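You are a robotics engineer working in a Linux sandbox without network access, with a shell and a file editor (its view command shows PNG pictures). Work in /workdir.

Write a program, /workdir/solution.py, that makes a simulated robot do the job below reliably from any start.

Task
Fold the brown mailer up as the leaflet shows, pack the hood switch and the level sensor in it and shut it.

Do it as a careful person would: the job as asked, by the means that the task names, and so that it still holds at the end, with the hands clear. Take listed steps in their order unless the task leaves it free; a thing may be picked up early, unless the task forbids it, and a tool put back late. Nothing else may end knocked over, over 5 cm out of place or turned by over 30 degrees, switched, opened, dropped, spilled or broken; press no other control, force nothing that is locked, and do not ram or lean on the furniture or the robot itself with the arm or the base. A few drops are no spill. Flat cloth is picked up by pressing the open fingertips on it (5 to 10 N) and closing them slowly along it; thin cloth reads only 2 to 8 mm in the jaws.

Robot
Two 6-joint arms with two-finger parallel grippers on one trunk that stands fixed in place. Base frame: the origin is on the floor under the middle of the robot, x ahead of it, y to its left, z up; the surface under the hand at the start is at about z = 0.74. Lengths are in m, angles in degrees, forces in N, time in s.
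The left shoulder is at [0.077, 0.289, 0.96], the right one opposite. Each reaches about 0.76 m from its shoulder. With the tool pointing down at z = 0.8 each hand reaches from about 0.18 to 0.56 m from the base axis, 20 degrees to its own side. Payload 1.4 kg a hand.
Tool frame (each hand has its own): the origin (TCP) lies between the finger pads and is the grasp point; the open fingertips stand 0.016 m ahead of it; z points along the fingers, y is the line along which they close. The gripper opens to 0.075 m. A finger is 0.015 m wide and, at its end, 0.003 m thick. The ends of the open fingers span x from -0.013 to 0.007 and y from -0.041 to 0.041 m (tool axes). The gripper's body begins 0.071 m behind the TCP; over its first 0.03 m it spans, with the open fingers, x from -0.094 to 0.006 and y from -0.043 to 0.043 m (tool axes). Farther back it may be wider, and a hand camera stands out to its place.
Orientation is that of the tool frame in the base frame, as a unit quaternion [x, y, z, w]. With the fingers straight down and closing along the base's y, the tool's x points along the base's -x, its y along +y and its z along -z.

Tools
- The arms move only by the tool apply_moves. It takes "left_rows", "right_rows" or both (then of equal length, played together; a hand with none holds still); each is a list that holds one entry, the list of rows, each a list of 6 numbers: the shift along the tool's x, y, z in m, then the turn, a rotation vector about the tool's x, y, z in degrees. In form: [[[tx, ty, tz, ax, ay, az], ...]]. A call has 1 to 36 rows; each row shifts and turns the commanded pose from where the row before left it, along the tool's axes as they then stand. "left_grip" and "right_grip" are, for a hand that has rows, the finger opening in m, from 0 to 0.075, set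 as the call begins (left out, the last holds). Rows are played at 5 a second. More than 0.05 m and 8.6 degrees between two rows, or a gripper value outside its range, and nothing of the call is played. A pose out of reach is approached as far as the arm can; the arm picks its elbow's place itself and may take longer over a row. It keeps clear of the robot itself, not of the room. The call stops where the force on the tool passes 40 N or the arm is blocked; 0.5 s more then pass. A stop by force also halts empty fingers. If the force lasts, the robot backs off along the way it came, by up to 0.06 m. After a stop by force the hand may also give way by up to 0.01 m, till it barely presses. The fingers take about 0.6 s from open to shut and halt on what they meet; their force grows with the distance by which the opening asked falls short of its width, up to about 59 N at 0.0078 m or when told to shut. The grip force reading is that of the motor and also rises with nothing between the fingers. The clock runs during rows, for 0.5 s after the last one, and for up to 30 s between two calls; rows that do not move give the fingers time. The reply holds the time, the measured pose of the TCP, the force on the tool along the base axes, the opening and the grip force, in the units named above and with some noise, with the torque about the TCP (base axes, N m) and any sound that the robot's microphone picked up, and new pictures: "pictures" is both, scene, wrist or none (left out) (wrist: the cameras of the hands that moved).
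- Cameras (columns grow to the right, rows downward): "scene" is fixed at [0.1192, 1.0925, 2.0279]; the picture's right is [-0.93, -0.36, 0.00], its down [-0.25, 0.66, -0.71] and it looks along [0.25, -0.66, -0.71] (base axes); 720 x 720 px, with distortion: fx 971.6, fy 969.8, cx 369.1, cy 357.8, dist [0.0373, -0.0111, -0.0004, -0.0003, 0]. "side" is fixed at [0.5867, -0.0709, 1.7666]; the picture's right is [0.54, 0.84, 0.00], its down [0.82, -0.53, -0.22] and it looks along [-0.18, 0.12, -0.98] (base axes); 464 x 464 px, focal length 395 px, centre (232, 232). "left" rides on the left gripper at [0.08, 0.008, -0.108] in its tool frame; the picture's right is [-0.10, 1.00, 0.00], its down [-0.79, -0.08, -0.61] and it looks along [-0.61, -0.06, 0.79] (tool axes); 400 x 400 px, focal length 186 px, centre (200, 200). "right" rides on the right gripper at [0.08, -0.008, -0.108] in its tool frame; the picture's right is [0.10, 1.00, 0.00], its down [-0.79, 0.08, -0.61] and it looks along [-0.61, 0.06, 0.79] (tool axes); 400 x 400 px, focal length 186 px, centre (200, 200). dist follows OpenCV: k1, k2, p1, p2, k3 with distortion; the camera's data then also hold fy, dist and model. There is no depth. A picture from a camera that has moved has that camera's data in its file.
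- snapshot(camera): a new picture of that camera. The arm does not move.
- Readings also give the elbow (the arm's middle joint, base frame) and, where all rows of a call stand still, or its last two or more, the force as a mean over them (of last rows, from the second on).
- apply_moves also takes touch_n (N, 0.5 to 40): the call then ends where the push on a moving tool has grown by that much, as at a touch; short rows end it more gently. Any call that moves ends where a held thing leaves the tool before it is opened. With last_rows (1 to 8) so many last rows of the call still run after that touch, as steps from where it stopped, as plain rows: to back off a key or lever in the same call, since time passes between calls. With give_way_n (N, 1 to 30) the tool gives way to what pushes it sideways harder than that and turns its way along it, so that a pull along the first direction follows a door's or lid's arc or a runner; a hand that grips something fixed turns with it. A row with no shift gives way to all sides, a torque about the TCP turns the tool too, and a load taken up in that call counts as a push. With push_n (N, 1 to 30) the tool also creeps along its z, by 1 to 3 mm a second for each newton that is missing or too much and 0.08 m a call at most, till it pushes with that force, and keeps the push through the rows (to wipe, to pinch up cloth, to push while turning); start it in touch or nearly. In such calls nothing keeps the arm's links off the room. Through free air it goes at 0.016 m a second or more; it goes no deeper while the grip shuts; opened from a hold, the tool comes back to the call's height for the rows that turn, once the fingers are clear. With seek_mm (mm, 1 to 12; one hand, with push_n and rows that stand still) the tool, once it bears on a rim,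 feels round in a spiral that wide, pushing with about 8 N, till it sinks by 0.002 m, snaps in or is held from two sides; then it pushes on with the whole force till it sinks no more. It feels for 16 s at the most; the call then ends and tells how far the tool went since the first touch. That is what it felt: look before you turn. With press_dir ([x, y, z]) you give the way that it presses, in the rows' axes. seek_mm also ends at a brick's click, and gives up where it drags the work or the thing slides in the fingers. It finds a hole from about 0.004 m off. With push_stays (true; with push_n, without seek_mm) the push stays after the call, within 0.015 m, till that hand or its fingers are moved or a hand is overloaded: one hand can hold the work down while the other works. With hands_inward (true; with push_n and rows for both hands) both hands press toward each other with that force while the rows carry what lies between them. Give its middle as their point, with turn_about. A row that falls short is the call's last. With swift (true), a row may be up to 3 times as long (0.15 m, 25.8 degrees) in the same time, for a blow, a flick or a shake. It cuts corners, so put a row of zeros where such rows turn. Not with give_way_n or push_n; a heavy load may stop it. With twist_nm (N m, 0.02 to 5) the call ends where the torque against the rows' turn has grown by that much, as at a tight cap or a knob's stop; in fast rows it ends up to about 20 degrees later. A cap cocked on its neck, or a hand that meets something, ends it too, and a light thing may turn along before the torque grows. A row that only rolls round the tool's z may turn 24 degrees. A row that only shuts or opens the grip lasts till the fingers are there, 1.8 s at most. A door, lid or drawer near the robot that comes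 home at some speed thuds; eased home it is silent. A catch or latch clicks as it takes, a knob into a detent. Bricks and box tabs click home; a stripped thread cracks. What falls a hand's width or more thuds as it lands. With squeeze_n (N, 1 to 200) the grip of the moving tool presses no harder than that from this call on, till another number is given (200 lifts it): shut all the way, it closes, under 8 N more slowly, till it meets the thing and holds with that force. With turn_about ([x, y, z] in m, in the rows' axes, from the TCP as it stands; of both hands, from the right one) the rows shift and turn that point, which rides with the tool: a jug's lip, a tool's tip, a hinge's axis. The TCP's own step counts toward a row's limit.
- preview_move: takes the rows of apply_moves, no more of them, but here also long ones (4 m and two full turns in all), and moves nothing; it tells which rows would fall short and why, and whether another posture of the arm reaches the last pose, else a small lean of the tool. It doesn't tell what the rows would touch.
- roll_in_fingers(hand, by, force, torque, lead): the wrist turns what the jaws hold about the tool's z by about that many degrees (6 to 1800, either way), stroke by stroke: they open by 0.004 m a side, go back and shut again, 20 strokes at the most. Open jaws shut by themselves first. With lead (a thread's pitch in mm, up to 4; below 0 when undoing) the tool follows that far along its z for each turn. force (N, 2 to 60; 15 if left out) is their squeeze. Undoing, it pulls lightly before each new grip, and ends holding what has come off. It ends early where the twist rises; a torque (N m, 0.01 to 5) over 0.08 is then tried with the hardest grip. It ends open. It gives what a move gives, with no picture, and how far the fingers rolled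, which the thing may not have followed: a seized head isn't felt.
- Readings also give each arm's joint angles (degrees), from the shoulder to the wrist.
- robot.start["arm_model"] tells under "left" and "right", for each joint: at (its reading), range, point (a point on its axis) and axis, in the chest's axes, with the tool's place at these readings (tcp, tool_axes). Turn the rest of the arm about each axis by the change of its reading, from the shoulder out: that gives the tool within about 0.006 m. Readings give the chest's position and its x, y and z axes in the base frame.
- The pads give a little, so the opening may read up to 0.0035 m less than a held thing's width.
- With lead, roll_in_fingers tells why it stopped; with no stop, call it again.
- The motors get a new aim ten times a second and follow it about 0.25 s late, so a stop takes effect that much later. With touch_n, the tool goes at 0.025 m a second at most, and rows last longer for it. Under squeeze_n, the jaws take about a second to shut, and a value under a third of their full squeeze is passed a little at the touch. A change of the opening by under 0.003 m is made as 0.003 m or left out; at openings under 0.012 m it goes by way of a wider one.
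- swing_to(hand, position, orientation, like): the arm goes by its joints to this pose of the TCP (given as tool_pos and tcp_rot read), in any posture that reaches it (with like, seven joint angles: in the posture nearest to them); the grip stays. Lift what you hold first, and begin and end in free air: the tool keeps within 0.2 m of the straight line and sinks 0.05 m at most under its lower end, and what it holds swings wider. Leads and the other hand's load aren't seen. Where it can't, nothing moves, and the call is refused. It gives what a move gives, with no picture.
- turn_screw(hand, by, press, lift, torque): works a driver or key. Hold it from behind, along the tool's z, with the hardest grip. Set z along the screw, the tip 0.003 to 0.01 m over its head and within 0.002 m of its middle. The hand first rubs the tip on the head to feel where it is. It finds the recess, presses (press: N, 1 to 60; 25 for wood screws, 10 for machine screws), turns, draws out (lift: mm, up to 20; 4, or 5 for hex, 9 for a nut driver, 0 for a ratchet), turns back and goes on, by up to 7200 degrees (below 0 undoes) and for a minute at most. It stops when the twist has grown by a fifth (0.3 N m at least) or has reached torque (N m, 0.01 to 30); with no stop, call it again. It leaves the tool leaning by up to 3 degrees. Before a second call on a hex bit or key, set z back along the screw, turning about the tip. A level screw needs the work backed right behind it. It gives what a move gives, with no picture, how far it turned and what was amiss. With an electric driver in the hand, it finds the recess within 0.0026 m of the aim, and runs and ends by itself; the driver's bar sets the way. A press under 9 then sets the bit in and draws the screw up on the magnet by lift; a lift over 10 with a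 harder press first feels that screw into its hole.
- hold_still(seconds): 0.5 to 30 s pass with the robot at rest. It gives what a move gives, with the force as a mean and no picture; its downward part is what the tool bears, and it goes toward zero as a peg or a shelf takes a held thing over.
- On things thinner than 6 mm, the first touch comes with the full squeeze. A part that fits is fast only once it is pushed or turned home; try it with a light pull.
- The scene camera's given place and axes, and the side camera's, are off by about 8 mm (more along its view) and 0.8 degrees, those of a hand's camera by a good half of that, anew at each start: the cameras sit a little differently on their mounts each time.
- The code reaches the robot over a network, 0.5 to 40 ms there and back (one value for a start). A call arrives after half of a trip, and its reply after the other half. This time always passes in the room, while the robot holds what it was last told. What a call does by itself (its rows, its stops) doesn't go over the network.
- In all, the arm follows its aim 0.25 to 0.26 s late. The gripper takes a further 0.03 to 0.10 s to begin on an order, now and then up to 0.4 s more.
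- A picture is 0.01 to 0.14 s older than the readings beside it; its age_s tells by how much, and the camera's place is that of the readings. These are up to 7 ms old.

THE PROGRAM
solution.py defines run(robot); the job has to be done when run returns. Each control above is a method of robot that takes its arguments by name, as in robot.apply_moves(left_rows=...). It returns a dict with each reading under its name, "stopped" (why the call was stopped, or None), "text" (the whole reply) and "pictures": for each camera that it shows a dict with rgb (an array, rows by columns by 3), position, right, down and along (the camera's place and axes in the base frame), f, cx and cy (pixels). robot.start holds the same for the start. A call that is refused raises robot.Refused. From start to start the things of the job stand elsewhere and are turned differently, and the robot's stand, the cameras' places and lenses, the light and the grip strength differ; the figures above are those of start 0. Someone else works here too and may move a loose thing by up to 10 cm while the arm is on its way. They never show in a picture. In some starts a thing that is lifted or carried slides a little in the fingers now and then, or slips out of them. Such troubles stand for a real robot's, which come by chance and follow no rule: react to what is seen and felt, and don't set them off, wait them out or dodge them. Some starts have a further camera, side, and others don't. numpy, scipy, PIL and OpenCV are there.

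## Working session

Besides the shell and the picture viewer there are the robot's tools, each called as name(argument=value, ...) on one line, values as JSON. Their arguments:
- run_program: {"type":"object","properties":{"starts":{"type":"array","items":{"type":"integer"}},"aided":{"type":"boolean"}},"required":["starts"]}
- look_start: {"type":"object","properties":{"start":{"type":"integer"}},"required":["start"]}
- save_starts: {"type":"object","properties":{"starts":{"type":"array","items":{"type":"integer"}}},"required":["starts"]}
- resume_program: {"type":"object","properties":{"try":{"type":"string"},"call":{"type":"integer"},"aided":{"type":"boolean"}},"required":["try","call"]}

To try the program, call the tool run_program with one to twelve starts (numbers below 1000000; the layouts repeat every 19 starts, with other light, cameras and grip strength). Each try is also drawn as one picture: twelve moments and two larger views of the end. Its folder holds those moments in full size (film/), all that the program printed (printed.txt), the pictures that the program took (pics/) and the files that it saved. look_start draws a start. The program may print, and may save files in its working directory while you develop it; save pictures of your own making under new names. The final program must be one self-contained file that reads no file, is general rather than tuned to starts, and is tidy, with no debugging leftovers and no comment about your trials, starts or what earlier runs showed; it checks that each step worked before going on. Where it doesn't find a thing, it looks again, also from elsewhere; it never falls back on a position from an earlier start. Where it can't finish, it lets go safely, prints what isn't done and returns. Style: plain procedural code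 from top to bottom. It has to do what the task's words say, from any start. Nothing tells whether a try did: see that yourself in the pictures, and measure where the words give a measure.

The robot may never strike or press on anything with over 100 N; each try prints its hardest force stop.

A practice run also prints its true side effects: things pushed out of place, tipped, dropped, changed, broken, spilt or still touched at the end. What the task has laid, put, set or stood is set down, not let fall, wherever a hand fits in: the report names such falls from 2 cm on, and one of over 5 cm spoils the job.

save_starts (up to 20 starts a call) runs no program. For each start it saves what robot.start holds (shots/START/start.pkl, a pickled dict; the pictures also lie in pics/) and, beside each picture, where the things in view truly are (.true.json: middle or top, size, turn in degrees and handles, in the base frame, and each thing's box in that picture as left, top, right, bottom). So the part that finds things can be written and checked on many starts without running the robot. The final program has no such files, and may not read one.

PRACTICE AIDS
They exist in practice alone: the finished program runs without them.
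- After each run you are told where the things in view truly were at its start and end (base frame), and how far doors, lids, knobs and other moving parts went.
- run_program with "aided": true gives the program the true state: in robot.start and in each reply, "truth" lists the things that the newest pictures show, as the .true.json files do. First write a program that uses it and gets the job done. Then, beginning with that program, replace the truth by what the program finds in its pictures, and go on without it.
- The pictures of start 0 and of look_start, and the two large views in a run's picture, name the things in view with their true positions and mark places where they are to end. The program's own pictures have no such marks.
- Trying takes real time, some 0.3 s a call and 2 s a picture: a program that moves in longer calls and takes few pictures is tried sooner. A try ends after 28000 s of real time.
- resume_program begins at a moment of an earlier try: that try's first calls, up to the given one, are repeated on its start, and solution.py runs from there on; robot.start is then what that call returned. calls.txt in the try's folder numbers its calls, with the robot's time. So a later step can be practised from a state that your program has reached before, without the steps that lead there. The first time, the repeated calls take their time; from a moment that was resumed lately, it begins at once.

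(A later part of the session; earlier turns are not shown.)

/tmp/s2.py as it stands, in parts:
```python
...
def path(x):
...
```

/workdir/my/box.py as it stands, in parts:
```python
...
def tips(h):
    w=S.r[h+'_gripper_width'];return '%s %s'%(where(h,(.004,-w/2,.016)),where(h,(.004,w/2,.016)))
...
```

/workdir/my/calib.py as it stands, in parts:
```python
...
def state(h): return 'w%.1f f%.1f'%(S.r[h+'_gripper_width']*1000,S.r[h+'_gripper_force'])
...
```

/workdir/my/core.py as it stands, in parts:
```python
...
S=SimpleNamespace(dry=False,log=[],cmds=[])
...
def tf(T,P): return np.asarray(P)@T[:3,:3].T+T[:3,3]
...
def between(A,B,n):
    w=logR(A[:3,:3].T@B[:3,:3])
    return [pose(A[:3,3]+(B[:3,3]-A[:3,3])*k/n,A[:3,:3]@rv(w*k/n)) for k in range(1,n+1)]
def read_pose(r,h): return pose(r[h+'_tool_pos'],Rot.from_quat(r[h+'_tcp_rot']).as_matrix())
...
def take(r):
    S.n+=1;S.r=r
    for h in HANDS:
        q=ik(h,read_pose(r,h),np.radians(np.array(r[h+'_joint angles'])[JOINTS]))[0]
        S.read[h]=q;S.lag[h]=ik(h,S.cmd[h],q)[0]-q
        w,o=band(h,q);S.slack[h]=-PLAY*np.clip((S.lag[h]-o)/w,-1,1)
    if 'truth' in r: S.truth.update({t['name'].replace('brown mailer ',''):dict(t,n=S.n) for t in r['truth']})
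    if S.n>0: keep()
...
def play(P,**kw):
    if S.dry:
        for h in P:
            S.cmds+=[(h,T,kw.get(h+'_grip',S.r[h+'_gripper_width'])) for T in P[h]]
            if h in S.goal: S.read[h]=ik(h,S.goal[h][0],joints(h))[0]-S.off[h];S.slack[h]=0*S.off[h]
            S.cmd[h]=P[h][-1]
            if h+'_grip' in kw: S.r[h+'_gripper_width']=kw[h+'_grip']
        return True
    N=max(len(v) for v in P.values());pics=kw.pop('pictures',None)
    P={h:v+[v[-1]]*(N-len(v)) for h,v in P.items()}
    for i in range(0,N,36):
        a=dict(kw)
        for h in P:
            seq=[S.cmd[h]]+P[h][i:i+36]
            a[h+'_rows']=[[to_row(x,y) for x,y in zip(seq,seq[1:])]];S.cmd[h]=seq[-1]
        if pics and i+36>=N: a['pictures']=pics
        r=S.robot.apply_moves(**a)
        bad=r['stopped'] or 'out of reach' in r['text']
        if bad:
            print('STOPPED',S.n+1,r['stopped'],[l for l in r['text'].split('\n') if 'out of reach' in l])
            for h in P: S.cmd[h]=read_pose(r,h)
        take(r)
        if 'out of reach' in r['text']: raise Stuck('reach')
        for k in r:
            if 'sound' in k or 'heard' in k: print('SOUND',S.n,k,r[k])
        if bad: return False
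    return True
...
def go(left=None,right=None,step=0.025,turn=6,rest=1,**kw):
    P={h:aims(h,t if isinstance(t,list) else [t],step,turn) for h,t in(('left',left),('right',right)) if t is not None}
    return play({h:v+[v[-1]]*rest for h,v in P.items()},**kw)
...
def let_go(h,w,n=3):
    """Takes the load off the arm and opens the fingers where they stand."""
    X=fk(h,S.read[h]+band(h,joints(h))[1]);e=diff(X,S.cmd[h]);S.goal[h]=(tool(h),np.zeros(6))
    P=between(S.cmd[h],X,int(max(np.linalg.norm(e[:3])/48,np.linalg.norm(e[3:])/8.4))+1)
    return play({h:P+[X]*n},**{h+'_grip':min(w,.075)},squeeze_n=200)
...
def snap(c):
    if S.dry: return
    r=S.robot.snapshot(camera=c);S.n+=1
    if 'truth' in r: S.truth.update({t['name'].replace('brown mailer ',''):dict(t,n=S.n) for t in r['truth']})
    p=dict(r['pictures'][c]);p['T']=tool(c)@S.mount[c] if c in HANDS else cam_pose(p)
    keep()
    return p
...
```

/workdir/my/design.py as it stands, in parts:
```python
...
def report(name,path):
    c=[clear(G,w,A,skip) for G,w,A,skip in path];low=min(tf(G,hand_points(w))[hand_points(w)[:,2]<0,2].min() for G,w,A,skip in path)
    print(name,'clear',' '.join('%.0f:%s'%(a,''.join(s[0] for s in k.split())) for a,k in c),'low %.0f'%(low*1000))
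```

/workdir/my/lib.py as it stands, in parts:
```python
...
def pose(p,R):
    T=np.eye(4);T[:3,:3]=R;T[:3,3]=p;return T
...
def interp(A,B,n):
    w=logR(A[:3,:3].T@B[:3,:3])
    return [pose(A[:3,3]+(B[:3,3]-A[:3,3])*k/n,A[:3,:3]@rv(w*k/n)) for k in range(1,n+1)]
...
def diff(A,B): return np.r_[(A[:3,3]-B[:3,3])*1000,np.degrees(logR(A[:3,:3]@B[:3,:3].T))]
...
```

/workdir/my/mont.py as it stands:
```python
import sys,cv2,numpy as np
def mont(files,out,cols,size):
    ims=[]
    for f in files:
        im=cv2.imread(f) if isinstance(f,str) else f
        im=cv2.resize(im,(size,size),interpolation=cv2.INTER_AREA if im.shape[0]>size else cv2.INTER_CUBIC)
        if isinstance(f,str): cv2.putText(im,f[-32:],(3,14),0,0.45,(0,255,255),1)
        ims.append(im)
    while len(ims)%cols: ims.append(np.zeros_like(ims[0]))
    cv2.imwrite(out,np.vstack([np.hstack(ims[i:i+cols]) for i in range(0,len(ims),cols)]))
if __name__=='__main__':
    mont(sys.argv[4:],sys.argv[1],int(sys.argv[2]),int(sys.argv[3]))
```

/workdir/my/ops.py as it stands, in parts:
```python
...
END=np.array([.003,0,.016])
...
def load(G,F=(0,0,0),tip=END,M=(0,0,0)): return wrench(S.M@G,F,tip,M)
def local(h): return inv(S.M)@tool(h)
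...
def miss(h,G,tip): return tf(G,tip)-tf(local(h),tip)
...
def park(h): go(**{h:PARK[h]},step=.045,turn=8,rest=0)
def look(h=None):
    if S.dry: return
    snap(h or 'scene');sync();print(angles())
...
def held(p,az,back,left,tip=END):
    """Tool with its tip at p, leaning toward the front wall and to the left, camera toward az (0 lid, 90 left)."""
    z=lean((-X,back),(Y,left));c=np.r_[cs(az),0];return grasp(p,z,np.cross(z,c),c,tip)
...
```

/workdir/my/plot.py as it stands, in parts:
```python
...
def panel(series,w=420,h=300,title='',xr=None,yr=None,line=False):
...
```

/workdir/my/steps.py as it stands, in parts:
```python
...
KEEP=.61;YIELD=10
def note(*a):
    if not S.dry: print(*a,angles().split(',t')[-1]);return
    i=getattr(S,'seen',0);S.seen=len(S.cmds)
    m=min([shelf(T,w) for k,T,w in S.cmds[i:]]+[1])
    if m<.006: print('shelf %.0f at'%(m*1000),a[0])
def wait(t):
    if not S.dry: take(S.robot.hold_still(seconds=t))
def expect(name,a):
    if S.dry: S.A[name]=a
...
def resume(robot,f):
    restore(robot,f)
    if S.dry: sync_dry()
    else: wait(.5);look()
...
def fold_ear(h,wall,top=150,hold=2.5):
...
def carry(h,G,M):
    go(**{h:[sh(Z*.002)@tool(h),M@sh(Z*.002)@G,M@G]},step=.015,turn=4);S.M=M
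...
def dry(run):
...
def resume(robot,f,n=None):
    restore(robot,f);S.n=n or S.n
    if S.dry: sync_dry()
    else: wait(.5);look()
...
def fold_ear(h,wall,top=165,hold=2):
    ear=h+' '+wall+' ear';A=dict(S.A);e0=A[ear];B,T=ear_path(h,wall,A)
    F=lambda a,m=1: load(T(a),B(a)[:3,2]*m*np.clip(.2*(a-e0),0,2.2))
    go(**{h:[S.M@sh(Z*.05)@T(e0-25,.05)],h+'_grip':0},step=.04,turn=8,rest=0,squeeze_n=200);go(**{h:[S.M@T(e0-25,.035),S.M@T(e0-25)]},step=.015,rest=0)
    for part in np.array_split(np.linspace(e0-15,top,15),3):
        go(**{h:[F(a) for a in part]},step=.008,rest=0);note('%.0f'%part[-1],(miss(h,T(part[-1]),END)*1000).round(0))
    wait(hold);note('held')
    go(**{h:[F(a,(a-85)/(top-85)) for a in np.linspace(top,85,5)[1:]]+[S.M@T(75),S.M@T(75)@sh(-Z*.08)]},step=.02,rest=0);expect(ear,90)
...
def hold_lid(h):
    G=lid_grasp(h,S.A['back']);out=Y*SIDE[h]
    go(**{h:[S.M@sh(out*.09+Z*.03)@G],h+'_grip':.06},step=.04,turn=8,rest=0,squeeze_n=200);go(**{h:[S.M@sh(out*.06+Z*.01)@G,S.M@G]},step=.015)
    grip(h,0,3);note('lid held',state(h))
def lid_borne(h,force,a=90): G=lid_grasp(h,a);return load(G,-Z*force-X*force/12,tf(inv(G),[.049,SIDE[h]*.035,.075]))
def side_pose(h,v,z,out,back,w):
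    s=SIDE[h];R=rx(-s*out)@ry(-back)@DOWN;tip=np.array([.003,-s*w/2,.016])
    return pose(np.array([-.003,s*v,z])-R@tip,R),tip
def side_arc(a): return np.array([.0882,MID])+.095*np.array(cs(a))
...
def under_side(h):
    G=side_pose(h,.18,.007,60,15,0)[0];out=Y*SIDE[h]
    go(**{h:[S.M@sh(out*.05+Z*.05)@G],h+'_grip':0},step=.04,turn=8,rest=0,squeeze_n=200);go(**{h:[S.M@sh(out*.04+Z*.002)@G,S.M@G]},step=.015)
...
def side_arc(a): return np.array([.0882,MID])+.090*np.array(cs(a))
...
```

resume_program(try="runs/053_start13", call=288, aided=true)

```text
start 13: the program crashed; ended at 483 s after 26 calls; force stops 0; side effects: returns box left side is still touched; returns box left inner is still touched; returns box front is still touched; picture: runs/055_start13/film.png
truly, at the start (base frame, m): brown mailer middle [0.34, -0.037, 0.741], turned -93.0 degrees; hood switch middle [0.396, 0.359, 0.748], turned -58.0 degrees; brown mailer inside top [0.344, -0.037, 0.743], turned -93.0 degrees; level sensor middle [0.442, -0.24, 0.748], turned -94.0 degrees; brown mailer right wall top middle [0.332, -0.184, 0.741], turned to -0.0 degrees (shut 90.0, open 0.0); brown mailer right outer wall middle [0.334, -0.153, 0.741], turned to -0.0 degrees (shut 90.0, open 0.0); brown mailer right inner wall middle [0.331, -0.214, 0.741], turned to -0.0 degrees (shut 90.0, open 0.0); brown mailer right back ear middle [0.409, -0.147, 0.741], turned to 0.0 degrees (shut 90.0, open 0.0); brown mailer right front ear middle [0.259, -0.139, 0.741], turned to -0.0 degrees (shut 90.0, open 0.0); brown mailer right lid wing middle [0.486, -0.142, 0.741], turned to 0.0 degrees (shut 90.0, open 0.0); brown mailer back wall middle [0.417, -0.041, 0.741], turned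 to -0.0 degrees (shut 90.0, open 0.0); brown mailer left front ear middle [0.271, 0.073, 0.741], turned to -0.0 degrees (shut 90.0, open 0.0); brown mailer front wall middle [0.264, -0.033, 0.741], turned to 0.0 degrees (shut 90.0, open 0.0); brown mailer left outer wall middle [0.346, 0.079, 0.741], turned to -0.0 degrees (shut 90.0, open 0.0); brown mailer left wall top middle [0.348, 0.11, 0.741], turned to -0.0 degrees (shut 90.0, open 0.0); brown mailer left inner wall middle [0.349, 0.139, 0.741], turned to -0.0 degrees (shut 90.0, open 0.0)
truly, at the end (base frame, m): brown mailer middle [0.394, 0.021, 0.741], turned -79.0 degrees; hood switch middle [0.396, 0.359, 0.748], turned -58.0 degrees; brown mailer inside top [0.398, 0.021, 0.743], turned -79.0 degrees; level sensor middle [0.362, -0.448, 0.748], turned -95.0 degrees; brown mailer left outer wall middle [0.377, 0.107, 0.769], turned to 90.4 degrees (shut 90.0, open 0.0); brown mailer left inner wall middle [0.378, 0.101, 0.773], turned to 119.0 degrees (shut 90.0, open 0.0); brown mailer left front ear middle [0.351, 0.099, 0.767], turned to 89.9 degrees (shut 90.0, open 0.0); brown mailer left wall top middle [0.377, 0.104, 0.798], turned to 60.6 degrees (shut 90.0, open 0.0); brown mailer front wall middle [0.347, 0.011, 0.769], turned to 91.6 degrees (shut 90.0, open 0.0); brown mailer left back ear middle [0.41, 0.11, 0.771], turned to 89.9 degrees (shut 90.0, open 0.0); brown mailer right front ear middle [0.383, -0.063, 0.767], turned to 103.3 degrees (shut 90.0, open 0.0); brown mailer back wall middle [0.447, 0.031, 0.769], turned to 79.2 degrees (shut 90.0, open 0.0); brown mailer left lid wing middle [0.452, 0.129, 0.84], turned to -27.7 degrees (shut 90.0, open 0.0); brown mailer right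 outer wall middle [0.417, -0.093, 0.742], turned to 1.0 degrees (shut 90.0, open 0.0); brown mailer lid middle [0.462, 0.034, 0.842], turned to -1.0 degrees (shut 90.0, open 0.0); brown mailer right back ear middle [0.46, -0.073, 0.769], turned to 21.9 degrees (shut 90.0, open 0.0)
truly, parts that move: brown mailer right wall top turns from 90 (shut) to 0 (open) degrees: -0 at the start, -0 to 1.2 on the way, 1.2 at the end; brown mailer right outer wall turns from 90 (shut) to 0 (open) degrees: -0 at the start, -0 to 5 on the way, 1 at the end; brown mailer right inner wall turns from 90 (shut) to 0 (open) degrees: -0 at the start, -0.1 to -0 on the way, -0.1 at the end; brown mailer right back ear turns from 90 (shut) to 0 (open) degrees: 0 at the start, 0 to 21.9 on the way, 21.9 at the end; brown mailer right front ear turns from 90 (shut) to 0 (open) degrees: -0 at the start, -0 to 103.4 on the way, 103.3 at the end; brown mailer right lid wing turns from 90 (shut) to 0 (open) degrees: 0 at the start, -1.9 to 0.6 on the way, -1.4 at the end; brown mailer back wall turns from 90 (shut) to 0 (open) degrees: -0 at the start, -0 to 91.6 on the way, 79.2 at the end; brown mailer left front ear turns from 90 (shut) to 0 (open) degrees: -0 at the start, -0 to 90 on the way, 89.9 at the end
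#290 M[369, -1, 741],-90.0,t0 F=78 B=85 lfe=90 rfe=103 lbe=90? rbe=22 lo=90 lt=68 li=112 ro=1 lid=3 lw=-28 rw=1
open [ 3.5 78.5 20.8] [ 3.5 90.7 20.9] w12.2 f3.0 [] 0 F=78 B=85 lfe=90 rfe=103 lbe=90? rbe=22 lo=90 lt=65 li=110 ro=1 lid=3 lw=-28 rw=1
back [ 2.1 75.6 20.2] [ 2.3 87.5 20.1] w11.9 f1.9 [] 0 F=78 B=92 lfe=90 rfe=103 lbe=90? rbe=22 lo=90 lt=65 li=110 ro=1 lid=4 lw=-28 rw=-2
loose [ 1.1 77.2 20.3] [ 1.2 85.8 20.3] w8.6 f25.3 [] 0 F=78 B=92 lfe=90 rfe=103 lbe=90? rbe=22 lo=90 lt=65 li=115 ro=1 lid=4 lw=-28 rw=-2
down [-1.6 78.9 17.7] [-1.5 87.5 17.8] w8.6 f26.2 [] 0 F=79 B=92 lfe=90 rfe=103 lbe=90? rbe=22 lo=90 lt=65 li=115 ro=1 lid=5 lw=-28 rw=-2
lid free [-1.7 78.9 17.8] [-1.6 87.5 17.9] w8.6 f25.7 [] 0 F=79 B=89 lfe=90 rfe=103? lbe=90? rbe=22 lo=90 lt=65 li=115 ro=1? lid=-1 lw=-28 rw=-1
front [ 7.4 95.7 17.3] [  6.8 104.7  17.7] w9.0 f27.5 [] 0 F=82 B=89 lfe=90 rfe=103 lbe=90? rbe=22 lo=90 lt=66 li=114 ro=0 lid=-1 lw=-28 rw=-1
front [10.6 99.1 17.4] [  9.8 108.   17.7] w9.0 f28.6 [] 0 F=89 B=89 lfe=90 rfe=103 lbe=90? rbe=22 lo=90 lt=67 li=113 ro=0 lid=-1 lw=-28 rw=-1
open [ 8.  95.  15.9] [  7.2 110.1  16.6] w15.1 f7.9 [] 2 F=91 B=79 lfe=90 rfe=103 lbe=90? rbe=22 lo=90 lt=61 li=116 ro=2 lid=-1 lw=-28 rw=-1?
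loose [ 14.3 105.3  31.1] [ 13.5 115.   31.8] w9.7 f21.8 [] 6 F=92 B=79 lfe=90 rfe=103 lbe=90? rbe=22 lo=90 lt=60 li=120 ro=3 rt=1 lid=-1 lw=-28 rw=-1?
STOPPED 314 None ["left hand out of reach, approached as far as the arm can: row 5 (row 5: the arm would meet the robot's body; short by 0.004 m and 1.0 degrees)"]
Traceback (most recent call last):
  File "solution.py", line 18, in run
    go(left=load(G,-Z*14),rest=3);rep('down')
    ~~^^^^^^^^^^^^^^^^^^^^^^^^^^^
  File "/workdir/my/core.py", line 134, in go
    return play({h:v+[v[-1]]*rest for h,v in P.items()},**kw)
  File "/workdir/my/core.py", line 109, in play
    if 'out of reach' in r['text']: raise Stuck('reach')
                                    ^^^^^^^^^^^^^^^^^^^^
core.Stuck: reach
```

```bash
cd /workdir; tail -14 runs/055_start13/calls.txt | tr '\n' ';'; cat >> my/steps.py <<'E'
def top_arc(b): return np.array([.085,.057])+np.interp(b,[0,60,90,120,150,180],[.034,.028,.028,.033,.042,.047])*np.array(cs(90+b))
def sounds(): return [l for l in S.r['text'].split('\n') if 'sound' in l or 'click' in l or 'hear' in l]
def roll_side(h):
    s=SIDE[h]
    def F(p,out,back,w,f,a): G,tip=side_pose(h,*p,out,back,w);return load(G,np.array([0,-s*cs(a)[1],cs(a)[0]])*f,tip)
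    def rep(t): snap(h);note(t,tips(h),state(h),*sounds())
    for part,w in(((15,30,45),0),((65,78,90),.052)):
        go(**{h:[F(side_arc(a),np.interp(a,[20,90],[60,30]),np.interp(a,[10,60],[15,38]),w,1,a) for a in part],h+'_grip':w},step=.012,rest=0)
    for part in((15,30,45,60,75,90),(105,120)):
        go(**{h:[F(top_arc(b),max(0,30-b/3),38,.052,2.5,min(180,90+b)) for b in part]},step=.008,rest=0);rep('b%d'%part[-1])
    for b,w in((140,.038),(155,.028),(168,.019),(180,.01)):
        go(**{h:[F(top_arc(b)-[.005*max(0,b-120)/60,0],0,38,w,2.5,180)],h+'_grip':w if b<180 else 0},step=.008,squeeze_n=30,rest=2);rep('b%d'%b)
def side_grasp(h): return side_pose(h,.0845,.018,0,38,0)[0]
def side_borne(h,force): G=side_grasp(h);return load(G,-Z*force,tf(inv(G),[0,SIDE[h]*.06,0]))
E
cat > solution.py <<'E'
import sys; sys.path.insert(0,'/workdir/my')
from steps import *
def run(robot):
    resume(robot,'055_start13/st/308.pkl');o='left';h='right'
    go(right=S.M@sh(-X*.015)@local(h));go(right=S.M@sh(Z*.06-Y*.06)@local(h));park(h);look(o);note(diff(local(o),side_grasp(o)))
    carry(o,side_grasp(o),pose([.41,0,S.M[2,3]],rz(0)));go(left=side_borne(o,14));look(o)
    fold_ear(h,'back');look(h)
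    go(left=[S.M@side_grasp(o),S.M@sh(Z*.025)@side_grasp(o)],step=.01);snap(o);note('lifted')
    under_side(h);snap(h);note('under',tips(h))
    go(left=[S.M@side_grasp(o),side_borne(o,16)],step=.01);look(o)
    roll_side(h)
    go(right=load(local(h),-Z*14),right_grip=0,squeeze_n=200,rest=3);snap(h);note('hard',state(h),*sounds())
    let_go(h,.03);look(h)
if __name__=='__main__':
    dry(run)
E
python solution.py
```

```text
301 468.1 s apply_moves;302 468.1 s snapshot;303 473.4 s apply_moves;304 475.4 s apply_moves;305 475.4 s snapshot;306 476.7 s apply_moves;307 476.7 s snapshot;308 476.7 s snapshot;309 478.7 s apply_moves;310 478.7 s snapshot;311 479.8 s apply_moves;312 481.1 s apply_moves;313 481.1 s snapshot;314 483.2 s apply_moves;left margins [131.  89.  44.  82.  59.  79.] shelf 13
right margins [133.  63.  27.  24.  27.  47.] shelf 20
hands 70 (row 109/140) wrists 174
```

resume_program(try="runs/055_start13", call=308, aided=true)

```text
start 13: the program ran to its end; ended at 527 s after 42 calls; force stops 0; side effects: returns box is still touched; returns box right inner is still touched; returns box left side is still touched; returns box left inner is still touched; picture: runs/056_start13/film.png
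truly, at the start (base frame, m): brown mailer middle [0.34, -0.037, 0.741], turned -93.0 degrees; hood switch middle [0.396, 0.359, 0.748], turned -58.0 degrees; brown mailer inside top [0.344, -0.037, 0.743], turned -93.0 degrees; level sensor middle [0.442, -0.24, 0.748], turned -94.0 degrees; brown mailer right wall top middle [0.332, -0.184, 0.741], turned to -0.0 degrees (shut 90.0, open 0.0); brown mailer right outer wall middle [0.334, -0.153, 0.741], turned to -0.0 degrees (shut 90.0, open 0.0); brown mailer right inner wall middle [0.331, -0.214, 0.741], turned to -0.0 degrees (shut 90.0, open 0.0); brown mailer right back ear middle [0.409, -0.147, 0.741], turned to 0.0 degrees (shut 90.0, open 0.0); brown mailer right front ear middle [0.259, -0.139, 0.741], turned to -0.0 degrees (shut 90.0, open 0.0); brown mailer right lid wing middle [0.486, -0.142, 0.741], turned to 0.0 degrees (shut 90.0, open 0.0); brown mailer back wall middle [0.417, -0.041, 0.741], turned to -0.0 degrees (shut 90.0, open 0.0); brown mailer left front ear middle [0.271, 0.073, 0.741], turned to -0.0 degrees (shut 90.0, open 0.0); brown mailer front wall middle [0.264, -0.033, 0.741], turned to 0.0 degrees (shut 90.0, open 0.0); brown mailer left outer wall middle [0.346, 0.079, 0.741], turned to -0.0 degrees (shut 90.0, open 0.0); brown mailer left wall top middle [0.348, 0.11, 0.741], turned to -0.0 degrees (shut 90.0, open 0.0); brown mailer left inner wall middle [0.349, 0.139, 0.741], turned to -0.0 degrees (shut 90.0, open 0.0)
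truly, at the end (base frame, m): brown mailer middle [0.399, 0.004, 0.741], turned -91.0 degrees; hood switch middle [0.396, 0.359, 0.748], turned -58.0 degrees; brown mailer inside top [0.403, 0.004, 0.743], turned -91.0 degrees; level sensor middle [0.362, -0.448, 0.748], turned -95.0 degrees; brown mailer left inner wall middle [0.4, 0.086, 0.773], turned to 114.6 degrees (shut 90.0, open 0.0); brown mailer left outer wall middle [0.4, 0.092, 0.769], turned to 90.4 degrees (shut 90.0, open 0.0); brown mailer right outer wall middle [0.397, -0.084, 0.769], turned to 89.3 degrees (shut 90.0, open 0.0); brown mailer right front ear middle [0.368, -0.081, 0.769], turned to 89.3 degrees (shut 90.0, open 0.0); brown mailer right inner wall middle [0.397, -0.075, 0.772], turned to 102.3 degrees (shut 90.0, open 0.0); brown mailer left wall top middle [0.4, 0.089, 0.798], turned to 65.2 degrees (shut 90.0, open 0.0); brown mailer left front ear middle [0.37, 0.09, 0.769], turned to 89.8 degrees (shut 90.0, open 0.0); brown mailer right wall top middle [0.397, -0.081, 0.798], turned to 71.4 degrees (shut 90.0, open 0.0); brown mailer right back ear middle [0.427, -0.081, 0.769], turned to 89.3 degrees (shut 90.0, open 0.0); brown mailer front wall middle [0.348, 0.005, 0.769], turned to 85.7 degrees (shut 90.0, open 0.0); brown mailer left lid wing middle [0.467, 0.098, 0.843], turned to -27.7 degrees (shut 90.0, open 0.0); brown mailer back wall middle [0.45, 0.003, 0.769], turned to 85.6 degrees (shut 90.0, open 0.0)
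truly, parts that move: brown mailer right wall top turns from 90 (shut) to 0 (open) degrees: -0 at the start, -0 to 97.7 on the way, 71.4 at the end; brown mailer right outer wall turns from 90 (shut) to 0 (open) degrees: -0 at the start, -0 to 90.8 on the way, 89.3 at the end; brown mailer right inner wall turns from 90 (shut) to 0 (open) degrees: -0 at the start, -0.1 to 110.4 on the way, 102.3 at the end; brown mailer right back ear turns from 90 (shut) to 0 (open) degrees: 0 at the start, 0 to 172 on the way, 89.3 at the end; brown mailer right front ear turns from 90 (shut) to 0 (open) degrees: -0 at the start, -0 to 103.4 on the way, 89.3 at the end; brown mailer right lid wing turns from 90 (shut) to 0 (open) degrees: 0 at the start, -1.9 to 0.6 on the way, -1.4 at the end; brown mailer back wall turns from 90 (shut) to 0 (open) degrees: -0 at the start, -0 to 91.6 on the way, 85.6 at the end; brown mailer left front ear turns from 90 (shut) to 0 (open) degrees: -0 at the start, -0 to 90 on the way, 89.8 at the end
2 lo=90 lt=67 li=113 ro=0 lid=-1 lw=-28 rw=-1
#314 M[389, 18, 741],-83.0,t0 F=91 B=89 lfe=90 rfe=103 lbe=90? rbe=22 lo=90 lt=67 li=113 ro=0? lid=-1 lw=-28 rw=-1
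[ 3.8485  0.3087 -0.144   1.9993 -1.4568 -2.0682] 0 F=91 B=89 lfe=90 rfe=103 lbe=90? rbe=22 lo=90 lt=67 li=113 ro=0? lid=-1 lw=-28 rw=-1
#317 M[406, 5, 741],-90.0,t0 F=90 B=88 lfe=90 rfe=103 lbe=90? rbe=22 lo=90 lt=64 li=116 ro=0? lid=-1 lw=-28 rw=-1
52 [13. -2.  4.] 0 F=90 B=88? lfe=90 rfe=103 lbe=90? rbe=66 lo=90 lt=64 li=115 ro=0 lid=-1? lw=-28 rw=-1
109 [ 1. -2. -3.] 0 F=90 B=88? lfe=90 rfe=103 lbe=90? rbe=111 lo=90 lt=64 li=115 ro=0 lid=-1? lw=-28 rw=-1
165 [-1.  1.  1.] 0 F=90 B=86 lfe=90 rfe=103 lbe=90? rbe=172 lo=90 lt=65 li=115 ro=0 lid=-1? lw=-28 rw=-1
held 0 F=90 B=86 lfe=90 rfe=103 lbe=90? rbe=172 lo=90 lt=65 li=115 ro=0 lid=-1? lw=-28 rw=-1
#325 M[406, 5, 741],-90.0,t0 F=90 B=86 lfe=90 rfe=103? lbe=90 rbe=172? lo=90 lt=65 li=115 ro=0 lid=-1? lw=-28 rw=-1
lifted 1 F=90 B=86? lfe=90 rfe=103 lbe=90 rbe=97 lo=90 lt=64 li=116 ro=0 lid=-1? lw=-28 rw=-1?
under [  -3.3 -182.8    1.8] [  -3.3 -182.8    1.8] 2 F=90 B=86 lfe=90 rfe=103? lbe=90? rbe=97 lo=90 lt=64 li=116 ro=3 rt=1 ri=1 lid=-1 lw=-28 rw=-1?
#332 M[399, 4, 742],-90.0,t0 F=90 B=86 lfe=90 rfe=103 lbe=90? rbe=97 lo=90 lt=64 li=116 ro=8 rt=5 ri=4 lid=-1? lw=-28 rw=-1?
b90 [  -3.2 -107.9   54.8] [ -3.5 -56.1  55. ] w51.8 f0.0 0 F=90 B=86? lfe=90 rfe=103 lbe=90 rbe=97 lo=90 lt=65 li=115 ro=88 rt=90 ri=11 lid=-1? lw=-28? rw=-1
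b120 [   2.  -105.7   42.8] [  1.9 -53.9  43.6] w51.8 f0.7 0 F=90 B=86? lfe=90 rfe=103 lbe=90 rbe=100 lo=90 lt=65 li=115 ro=90 rt=85 ri=34 lid=-1? lw=-28? rw=-1
b140 [  1.2 -91.7  27.9] [  1.3 -53.5  28.6] w38.2 f0.3 0 F=90 B=86? lfe=90 rfe=92 lbe=90 rbe=90 lo=90 lt=65 li=115 ro=89 rt=98 ri=39 lid=-1? lw=-28? rw=-1
b155 [  0.3 -91.7  18.7] [  0.5 -63.6  18.7] w28.1 f1.2 0 F=90 B=86 lfe=90 rfe=92 lbe=90 rbe=90 lo=90 lt=65 li=115 ro=89 rt=98 ri=58 lid=-1? lw=-28? rw=-1?
b168 [  0.4 -90.1  17.8] [  0.5 -69.9  17.7] w20.2 f11.2 0 F=90 B=86? lfe=90 rfe=92 lbe=90 rbe=91 lo=90 lt=65 li=115 ro=90 rt=83 ri=81 lid=-1? lw=-28? rw=-1
b180 [  0.6 -90.1  16.9] [  0.6 -81.5  16.9] w8.6 f31.0 0 F=90 B=86? lfe=90 rfe=90 lbe=90 rbe=90 lo=90 lt=65 li=115 ro=90 rt=70 ri=110 lid=-1? lw=-28? rw=-1
hard w8.3 f54.0 0 F=90 B=86? lfe=90 rfe=90 lbe=90 rbe=90 lo=90 lt=65 li=115 ro=90 rt=70 ri=110 lid=-1? lw=-28? rw=-1
#350 M[399, 4, 741],-91.0,t0 F=86 B=86 lfe=90 rfe=89 lbe=90? rbe=89 lo=90 lt=65 li=115 ro=89 rt=71 ri=102 lid=-1? lw=-28 rw=-1?
```

```bash
cd /workdir; ls runs/056_start13/pics/*.png | xargs -n1 basename | tr '\n' ' '; python - <<'E'
import sys;sys.path.insert(0,'my')
from mont import *;import glob
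f=sorted(glob.glob('runs/056_start13/pics/*right.png'));g=sorted(glob.glob('runs/056_start13/pics/*left.png'))
a=cv2.imread('runs/052_start13/pics/311_right.png');b=cv2.imread('runs/052_start13/pics/316_right.png')
mont([a,b[50:130,240:320],f[-1],g[-1]],'my/a.png',2,600)
E
```

```text
360_right.png 362_scene.png 366_left.png 369_left.png 377_right.png 380_left.png 383_right.png 385_left.png 389_right.png 391_right.png 393_right.png 395_right.png 397_right.png 399_right.png 401_right.png 403_right.png 
```

View /workdir/my/a.png

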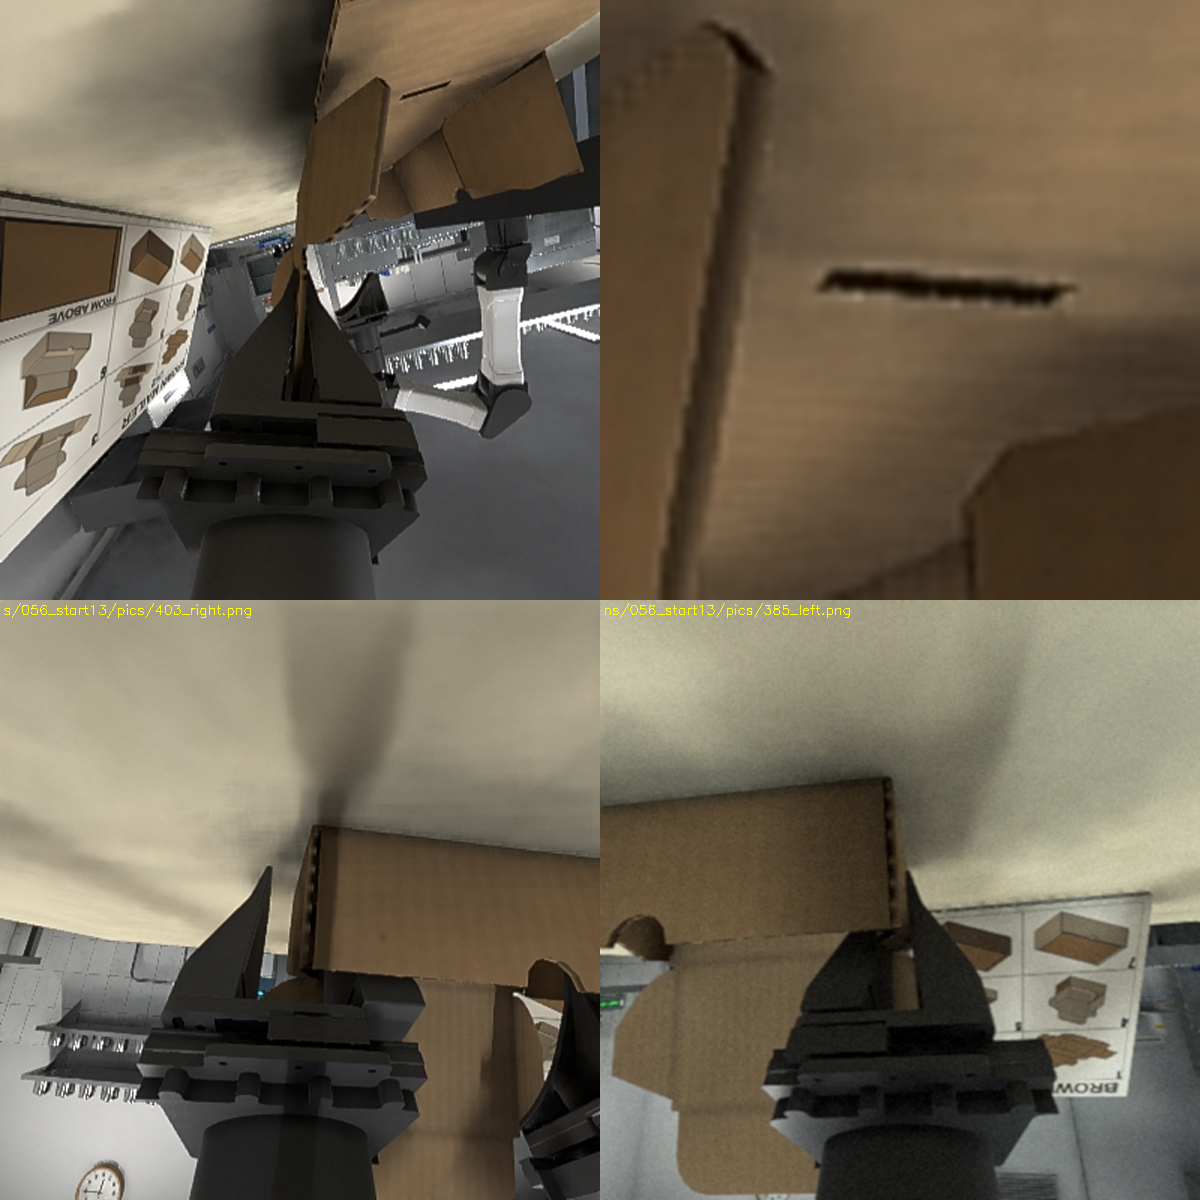

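```bash
cd /workdir; tail -16 runs/056_start13/calls.txt | tr '\n' ';'; cat > solution.py <<'E'
import sys; sys.path.insert(0,'/workdir/my')
from steps import *
def run(robot):
    resume(robot,'056_start13/st/342.pkl');o='left';h='right';s=-1
    def F(v,z,w,f): G,tip=side_pose(h,v,z,0,38,w);return load(G,-Z*f,tip)
    def rep(t): snap(h);note(t,tips(h),state(h),*sounds())
    for w,z in((.024,.012),(.020,.008),(.0165,.005),(.013,.004)):
        go(right=F(.0895-w,z,w,6),right_grip=w,rest=2,squeeze_n=200);rep(w)
    go(right=F(.0895-.010,.004,.01,6),right_grip=.0095,rest=4);rep(9.5)
    let_go(h,.02);rep('open20')
    go(right=F(.055,.008,.04,0),right_grip=.04,rest=2);rep('open40')
if __name__=='__main__':
    dry(run)
E
sed -i "s/def note(\*a):/HIDE=()\ndef brief(): return ' '.join(t for t in angles().split(',t')[-1].split() if t.split('=')[0] not in S.__dict__.get('hide',()))\ndef note(*a):/; s/if not S.dry: print(\*a,angles().split(',t')\[-1\]);return/if not S.dry: print(*a,brief());return/" my/steps.py; sed -i "s/o='left';h='right';s=-1/o='left';h='right';s=-1;S.hide='lfe lbe lo lt li lid lw rw'.split()/" solution.py; python solution.py
```

```text
335 516.1 s apply_moves;336 516.1 s snapshot;337 517.3 s apply_moves;338 517.3 s snapshot;339 518.8 s apply_moves;340 518.8 s snapshot;341 520.1 s apply_moves;342 520.1 s snapshot;343 522.0 s apply_moves;344 522.0 s snapshot;345 523.3 s apply_moves;346 523.3 s snapshot;347 525.3 s apply_moves;348 525.3 s snapshot;349 526.8 s apply_moves;350 526.8 s snapshot;right margins [132.  87.  47.  78.  64.  83.] shelf 36
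hands 999 (row 0/1) wrists 999
```

resume_program(try="runs/056_start13", call=342, aided=true)

```text
start 13: the program ran to its end; ended at 530 s after 16 calls; force stops 0; side effects: returns box left side is still touched; returns box left inner is still touched; picture: runs/057_start13/film.png
truly, at the start (base frame, m): brown mailer middle [0.34, -0.037, 0.741], turned -93.0 degrees; hood switch middle [0.396, 0.359, 0.748], turned -58.0 degrees; brown mailer inside top [0.344, -0.037, 0.743], turned -93.0 degrees; level sensor middle [0.442, -0.24, 0.748], turned -94.0 degrees; brown mailer right wall top middle [0.332, -0.184, 0.741], turned to -0.0 degrees (shut 90.0, open 0.0); brown mailer right outer wall middle [0.334, -0.153, 0.741], turned to -0.0 degrees (shut 90.0, open 0.0); brown mailer right inner wall middle [0.331, -0.214, 0.741], turned to -0.0 degrees (shut 90.0, open 0.0); brown mailer right back ear middle [0.409, -0.147, 0.741], turned to 0.0 degrees (shut 90.0, open 0.0); brown mailer right front ear middle [0.259, -0.139, 0.741], turned to -0.0 degrees (shut 90.0, open 0.0); brown mailer right lid wing middle [0.486, -0.142, 0.741], turned to 0.0 degrees (shut 90.0, open 0.0); brown mailer back wall middle [0.417, -0.041, 0.741], turned to -0.0 degrees (shut 90.0, open 0.0); brown mailer left front ear middle [0.271, 0.073, 0.741], turned to -0.0 degrees (shut 90.0, open 0.0); brown mailer front wall middle [0.264, -0.033, 0.741], turned to 0.0 degrees (shut 90.0, open 0.0); brown mailer left outer wall middle [0.346, 0.079, 0.741], turned to -0.0 degrees (shut 90.0, open 0.0); brown mailer left wall top middle [0.348, 0.11, 0.741], turned to -0.0 degrees (shut 90.0, open 0.0); brown mailer left inner wall middle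 [0.349, 0.139, 0.741], turned to -0.0 degrees (shut 90.0, open 0.0)
truly, at the end (base frame, m): brown mailer middle [0.401, 0.007, 0.742], turned -90.0 degrees; hood switch middle [0.396, 0.359, 0.748], turned -58.0 degrees; brown mailer inside top [0.405, 0.007, 0.743], turned -90.0 degrees; level sensor middle [0.362, -0.448, 0.748], turned -95.0 degrees; brown mailer left inner wall middle [0.401, 0.089, 0.773], turned to 115.3 degrees (shut 90.0, open 0.0); brown mailer left outer wall middle [0.401, 0.095, 0.769], turned to 90.4 degrees (shut 90.0, open 0.0); brown mailer right inner wall middle [0.401, -0.074, 0.771], turned to 97.8 degrees (shut 90.0, open 0.0); brown mailer right outer wall middle [0.401, -0.082, 0.769], turned to 89.5 degrees (shut 90.0, open 0.0); brown mailer right front ear middle [0.372, -0.078, 0.769], turned to 89.4 degrees (shut 90.0, open 0.0); brown mailer left wall top middle [0.401, 0.092, 0.798], turned to 64.6 degrees (shut 90.0, open 0.0); brown mailer left front ear middle [0.372, 0.092, 0.769], turned to 89.8 degrees (shut 90.0, open 0.0); brown mailer right wall top middle [0.401, -0.078, 0.797], turned to 81.4 degrees (shut 90.0, open 0.0); brown mailer right back ear middle [0.43, -0.078, 0.769], turned to 89.4 degrees (shut 90.0, open 0.0); brown mailer front wall middle [0.351, 0.007, 0.769], turned to 86.4 degrees (shut 90.0, open 0.0); brown mailer left lid wing middle [0.466, 0.101, 0.843], turned to -27.7 degrees (shut 90.0, open 0.0); brown mailer back wall middle [0.452, 0.007, 0.769], turned to 86.9 degrees (shut 90.0, open 0.0)
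truly, parts that move: brown mailer right wall top turns from 90 (shut) to 0 (open) degrees: -0 at the start, -0 to 97.7 on the way, 81.4 at the end; brown mailer right outer wall turns from 90 (shut) to 0 (open) degrees: -0 at the start, -0 to 90.8 on the way, 89.5 at the end; brown mailer right inner wall turns from 90 (shut) to 0 (open) degrees: -0 at the start, -0.1 to 100.8 on the way, 97.8 at the end; brown mailer right back ear turns from 90 (shut) to 0 (open) degrees: 0 at the start, 0 to 172 on the way, 89.4 at the end; brown mailer right front ear turns from 90 (shut) to 0 (open) degrees: -0 at the start, -0 to 92.6 on the way, 89.4 at the end; brown mailer right lid wing turns from 90 (shut) to 0 (open) degrees: 0 at the start, -1.4 to 0 on the way, -1.4 at the end; brown mailer back wall turns from 90 (shut) to 0 (open) degrees: -0 at the start, -0 to 88.9 on the way, 86.9 at the end; brown mailer left front ear turns from 90 (shut) to 0 (open) degrees: -0 at the start, -0 to 89.9 on the way, 89.8 at the end
#344 M[399, 4, 741],-90.0,t0 F=90 B=86 lfe=90 rfe=92 lbe=90 rbe=90 lo=90 lt=65 li=115 ro=89 rt=98 ri=58 lid=-1? lw=-28? rw=-1?
STOPPED 345 stopped in row 4 (right hand): the held thing left the tool; the commanded pose is now the measured one []
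0.024 [  0.2 -90.2  16.6] [  0.4 -66.4  16.6] w23.8 f5.4 0 F=90 B=86 rfe=91 rbe=90 ro=90 rt=93 ri=67
STOPPED 347 stopped in row 2 (right hand): the held thing left the tool; the commanded pose is now the measured one []
0.02 [  1.5 -90.3  16.2] [  1.7 -70.9  16.2] w19.4 f5.9 0 F=90 B=86? rfe=93 rbe=92 ro=90 rt=80 ri=87
STOPPED 349 stopped in row 3 (right hand): the held thing left the tool; the commanded pose is now the measured one []
0.0165 [ -4.2 -94.5   4.9] [ -4.  -78.3   4.8] w16.2 f0.0 0 F=86 B=86 rfe=89 rbe=89 ro=90 rt=78 ri=101
0.013 [ -5.1 -91.1   4.5] [ -5.1 -77.8   4.5] w13.3 f0.3 0 F=86 B=86 rfe=89 rbe=89 ro=90 rt=80 ri=99
SOUND 353 heard click
9.5 [ -4.9 -88.9   4.2] [ -4.9 -79.5   4.2] w9.4 f2.8 heard: click 0 F=86 B=87 rfe=90 rbe=90 ro=90 rt=81 ri=99
open20 [ -3.6 -98.5   5.7] [ -3.6 -78.3   5.3] w20.2 f0.0 0 F=86 B=87 rfe=89 rbe=89 ro=90 rt=81 ri=99
open40 [ -1.7 -95.8  11.7] [ -1.5 -55.5  11.7] w40.3 f0.1 0 F=86 B=87 rfe=89 rbe=89 ro=90 rt=81 ri=98
```

```bash
cd /workdir; python - <<'E'
import re
s=open('my/core.py').read()
s=s.replace("""        r=S.robot.apply_moves(**a)
        bad=r['stopped']""","""        r=S.robot.apply_moves(**a)
        if r['stopped'] and 'left the tool' in r['stopped']:
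            print('SLIP',S.n+1,r['stopped'][:34]);k=i+int(r['stopped'].split('row ')[1].split()[0])-1
            for h in P: S.cmd[h]=read_pose(r,h)
            take(r);rest={h:P[h][k:] for h in P}
            n=max(int(max(np.linalg.norm(e[:3])/48,np.linalg.norm(e[3:])/8.4))+1 for e in[diff(rest[h][0],S.cmd[h]) for h in P])
            if 'heard' in r: print('SOUND',S.n,r['heard'])
            return play({h:between(S.cmd[h],rest[h][0],n)+rest[h][1:] for h in P},**kw)
        bad=r['stopped']""")
s=s.replace("    S.n+=1;S.r=r\n","    S.n+=1;S.r=r;S.clicks=getattr(S,'clicks',0)+('click' in str(r.get('heard')))\n",1)
open('my/core.py','w').write(s)
E
cat >> my/steps.py <<'E'
def flap_path(h,name,A):
    s=SIDE[h];B=lambda a: panel(name,dict(A,**{name:a}))
    def T(a,out=0):
        if name=='tuck': return held(tf(B(a),[.231,s*.05,-.003])+Y*s*out,110*s,np.interp(a,[0,150],[-5,32]),52*s)
        return held(tf(B(a),[.149,s*.110,-.003])+Y*s*out,200*s,np.interp(a,[0,110],[5,58]),np.interp(a,[0,110],[52,62])*s)
    return B,T
def fold_flap(h,name,push,top=168,hold=2):
    A=dict(S.A);e0=A.get(name,0);B,T=flap_path(h,name,A)
    F=lambda a,m=1: load(T(a),B(a)[:3,2]*m*np.clip(.2*(a-e0),0,push))
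    go(**{h:[S.M@sh(Z*.03)@T(e0-25,.06)],h+'_grip':0},step=.04,turn=8,rest=0,squeeze_n=200);go(**{h:[S.M@T(e0-25,.04),S.M@T(e0-25)]},step=.015,rest=0)
    for part in np.array_split(np.linspace(e0-15,top,15),3):
        go(**{h:[F(a) for a in part]},step=.008,rest=0);snap(h);note('%.0f'%part[-1],(miss(h,T(part[-1]),END)*1000).round(0))
    wait(hold);note('held')
    go(**{h:[F(a,(a-90)/(top-90)) for a in np.linspace(top,90,5)[1:]]+[S.M@T(75),S.M@T(75)@sh(-Z*.08)]},step=.02,rest=0);expect(name,95)
def seat(h,widths=((.016,.006),(.013,.004),(.0095,.004))):
    for w,z in widths:
        G,tip=side_pose(h,.0895-w,z,0,38,w);go(**{h:load(G,-Z*5,tip),h+'_grip':w},rest=3,squeeze_n=200);snap(h);note(w,tips(h),state(h))
def shut_lid(h):
    s=SIDE[h];B=lambda a: panel('lid',dict(S.A,lid=a));T=lambda a,out=0: held(tf(B(a),[.178,s*.045,-.003])+Y*s*out,110*s,0,np.interp(a,[0,70],[50,25])*s)
    go(**{h:[S.M@sh(Z*.06)@T(-12,.06),S.M@T(-12)],h+'_grip':0},step=.03,rest=0)
    for part in((0,15,30),(40,50),(60,70),(80,90)):
        go(**{h:[load(T(a),B(a)[:3,2]*2) for a in part]},step=.008,rest=0);snap(h);note(part[-1],(miss(h,T(part[-1]),END)*1000).round(0))
    for f in(6,12): go(**{h:load(T(90),-Z*f)},rest=4);snap(h);note('press',f,(miss(h,T(90),END)*1000).round(0))
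    go(**{h:[S.M@T(90),S.M@sh(Z*.1)@T(90)]},step=.012)
E
cat > solution.py <<'E'
import sys; sys.path.insert(0,'/workdir/my')
from steps import *
def run(robot):
    resume(robot,'057_start13/st/358.pkl');S.hide='rfe rbe lfe lbe ro ri'.split()
    go(right=S.M@sh(Z*.08)@local('right'));park('right')
    go(left=S.M@side_grasp('left'));seat('left')
    let_go('left',.04);go(left=S.M@sh(Z*.08)@local('left'));look('left');park('left')
    S.hide='rfe rbe lfe lbe ro ri rt lo li'.split()
    hold_lid('right');go(right=lid_borne('right',14,87));look('right')
    fold_flap('left','tuck',3.5,170,5);look('left')
    fold_flap('left','left wing',2.5);look('left');park('left')
    go(right=lid_borne('right',0,87));let_go('right',.05);go(right=S.M@sh(-Y*.1+Z*.03)@local('right'));look('right');park('right')
    look()
if __name__=='__main__':
    dry(run)
    A=dict(S.A,tuck=0,**{'left wing':0});B,T=flap_path('left','tuck',A)
    report('tuck',[(T(-25,o),0,A,()) for o in(.04,.02,0)]+[(T(a),0,dict(A,tuck=a),('tuck',)) for a in(0,30,60,90,120,150,170)])
    A['tuck']=103;B,T=flap_path('left','left wing',A)
    report('wing',[(T(-25,o),0,A,()) for o in(.04,.02,0)]+[(T(a),0,dict(A,**{'left wing':a}),('left wing',)) for a in(0,30,60,90,120,150,170)])
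E
tail -1 runs/057_start13/calls.txt; python solution.py
```

```text
358 530.4 s snapshot
left margins [134.  67.  30.  15.  35.  50.] shelf 26
right margins [132.  79.  50.  24.  24.  26.] shelf 58
hands 78 (row 108/221) wrists 428
tuck clear 14:t 8:t 6:t 20:l 16:l 21:l 21:l 17:l 11:l 4:l low 102
wing clear 16:lw 12:lw 9:lw 20:l 21:l 19:l 14:l 14:l 8:l 1:l low 93
```

resume_program(try="runs/057_start13", call=358, aided=true)

```text
start 13: the program crashed; ended at 532 s after 3 calls; force stops 0; side effects: returns box left side is still touched; returns box left inner is still touched; picture: runs/058_start13/film.png
truly, at the start (base frame, m): brown mailer middle [0.34, -0.037, 0.741], turned -93.0 degrees; hood switch middle [0.396, 0.359, 0.748], turned -58.0 degrees; brown mailer inside top [0.344, -0.037, 0.743], turned -93.0 degrees; level sensor middle [0.442, -0.24, 0.748], turned -94.0 degrees; brown mailer right wall top middle [0.332, -0.184, 0.741], turned to -0.0 degrees (shut 90.0, open 0.0); brown mailer right outer wall middle [0.334, -0.153, 0.741], turned to -0.0 degrees (shut 90.0, open 0.0); brown mailer right inner wall middle [0.331, -0.214, 0.741], turned to -0.0 degrees (shut 90.0, open 0.0); brown mailer right back ear middle [0.409, -0.147, 0.741], turned to 0.0 degrees (shut 90.0, open 0.0); brown mailer right front ear middle [0.259, -0.139, 0.741], turned to -0.0 degrees (shut 90.0, open 0.0); brown mailer right lid wing middle [0.486, -0.142, 0.741], turned to 0.0 degrees (shut 90.0, open 0.0); brown mailer back wall middle [0.417, -0.041, 0.741], turned to -0.0 degrees (shut 90.0, open 0.0); brown mailer left front ear middle [0.271, 0.073, 0.741], turned to -0.0 degrees (shut 90.0, open 0.0); brown mailer front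 wall middle [0.264, -0.033, 0.741], turned to 0.0 degrees (shut 90.0, open 0.0); brown mailer left outer wall middle [0.346, 0.079, 0.741], turned to -0.0 degrees (shut 90.0, open 0.0); brown mailer left wall top middle [0.348, 0.11, 0.741], turned to -0.0 degrees (shut 90.0, open 0.0); brown mailer left inner wall middle [0.349, 0.139, 0.741], turned to -0.0 degrees (shut 90.0, open 0.0)
truly, at the end (base frame, m): brown mailer middle [0.401, 0.007, 0.742], turned -90.0 degrees; hood switch middle [0.396, 0.359, 0.748], turned -58.0 degrees; brown mailer inside top [0.405, 0.007, 0.743], turned -90.0 degrees; level sensor middle [0.362, -0.448, 0.748], turned -95.0 degrees; brown mailer left inner wall middle [0.401, 0.089, 0.773], turned to 115.3 degrees (shut 90.0, open 0.0); brown mailer left outer wall middle [0.401, 0.095, 0.769], turned to 90.4 degrees (shut 90.0, open 0.0); brown mailer right inner wall middle [0.401, -0.074, 0.771], turned to 97.8 degrees (shut 90.0, open 0.0); brown mailer right outer wall middle [0.401, -0.082, 0.769], turned to 89.5 degrees (shut 90.0, open 0.0); brown mailer right front ear middle [0.372, -0.078, 0.769], turned to 89.4 degrees (shut 90.0, open 0.0); brown mailer left wall top middle [0.401, 0.092, 0.798], turned to 64.5 degrees (shut 90.0, open 0.0); brown mailer left front ear middle [0.372, 0.092, 0.769], turned to 89.8 degrees (shut 90.0, open 0.0); brown mailer right wall top middle [0.401, -0.078, 0.797], turned to 81.4 degrees (shut 90.0, open 0.0); brown mailer front wall middle [0.351, 0.007, 0.769], turned to 86.6 degrees (shut 90.0, open 0.0); brown mailer left lid wing middle [0.466, 0.101, 0.843], turned to -27.7 degrees (shut 90.0, open 0.0); brown mailer back wall middle [0.452, 0.007, 0.769], turned to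 86.9 degrees (shut 90.0, open 0.0); brown mailer right lid wing middle [0.457, -0.09, 0.844], turned to -1.4 degrees (shut 90.0, open 0.0)
truly, parts that move: brown mailer right wall top turns from 90 (shut) to 0 (open) degrees: -0 at the start, -0 to 97.6 on the way, 81.4 at the end; brown mailer right outer wall turns from 90 (shut) to 0 (open) degrees: -0 at the start, -0 to 89.9 on the way, 89.5 at the end; brown mailer right inner wall turns from 90 (shut) to 0 (open) degrees: -0 at the start, -0 to 100.8 on the way, 97.8 at the end; brown mailer right back ear turns from 90 (shut) to 0 (open) degrees: 0 at the start, 0 to 0 on the way, 0 at the end; brown mailer right front ear turns from 90 (shut) to 0 (open) degrees: -0 at the start, -0 to 92.6 on the way, 89.4 at the end; brown mailer right lid wing turns from 90 (shut) to 0 (open) degrees: 0 at the start, -1.4 to 0 on the way, -1.4 at the end; brown mailer back wall turns from 90 (shut) to 0 (open) degrees: -0 at the start, -0 to 86.9 on the way, 86.9 at the end; brown mailer left front ear turns from 90 (shut) to 0 (open) degrees: -0 at the start, -0 to 89.8 on the way, 89.8 at the end
#360 M[401, 7, 742],-90.0,t0 F=86 B=87 lfe=90 rfe=89 lbe=90? rbe=89? lo=90 lt=64 li=115 ro=90 rt=81 ri=98 lid=-1? lw=-28 rw=-1
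STOPPED 361 None ['right hand out of reach, approached as far as the arm can: row 1 (row 1: the arm would meet the other arm; short by 0.045 m and 3.0 degrees)']
Traceback (most recent call last):
  File "solution.py", line 5, in run
    go(right=S.M@sh(Z*.08)@local('right'));park('right')
    ~~^^^^^^^^^^^^^^^^^^^^^^^^^^^^^^^^^^^^
  File "/workdir/my/core.py", line 141, in go
    return play({h:v+[v[-1]]*rest for h,v in P.items()},**kw)
  File "/workdir/my/core.py", line 116, in play
    if 'out of reach' in r['text']: raise Stuck('reach')
                                    ^^^^^^^^^^^^^^^^^^^^
core.Stuck: reach
```

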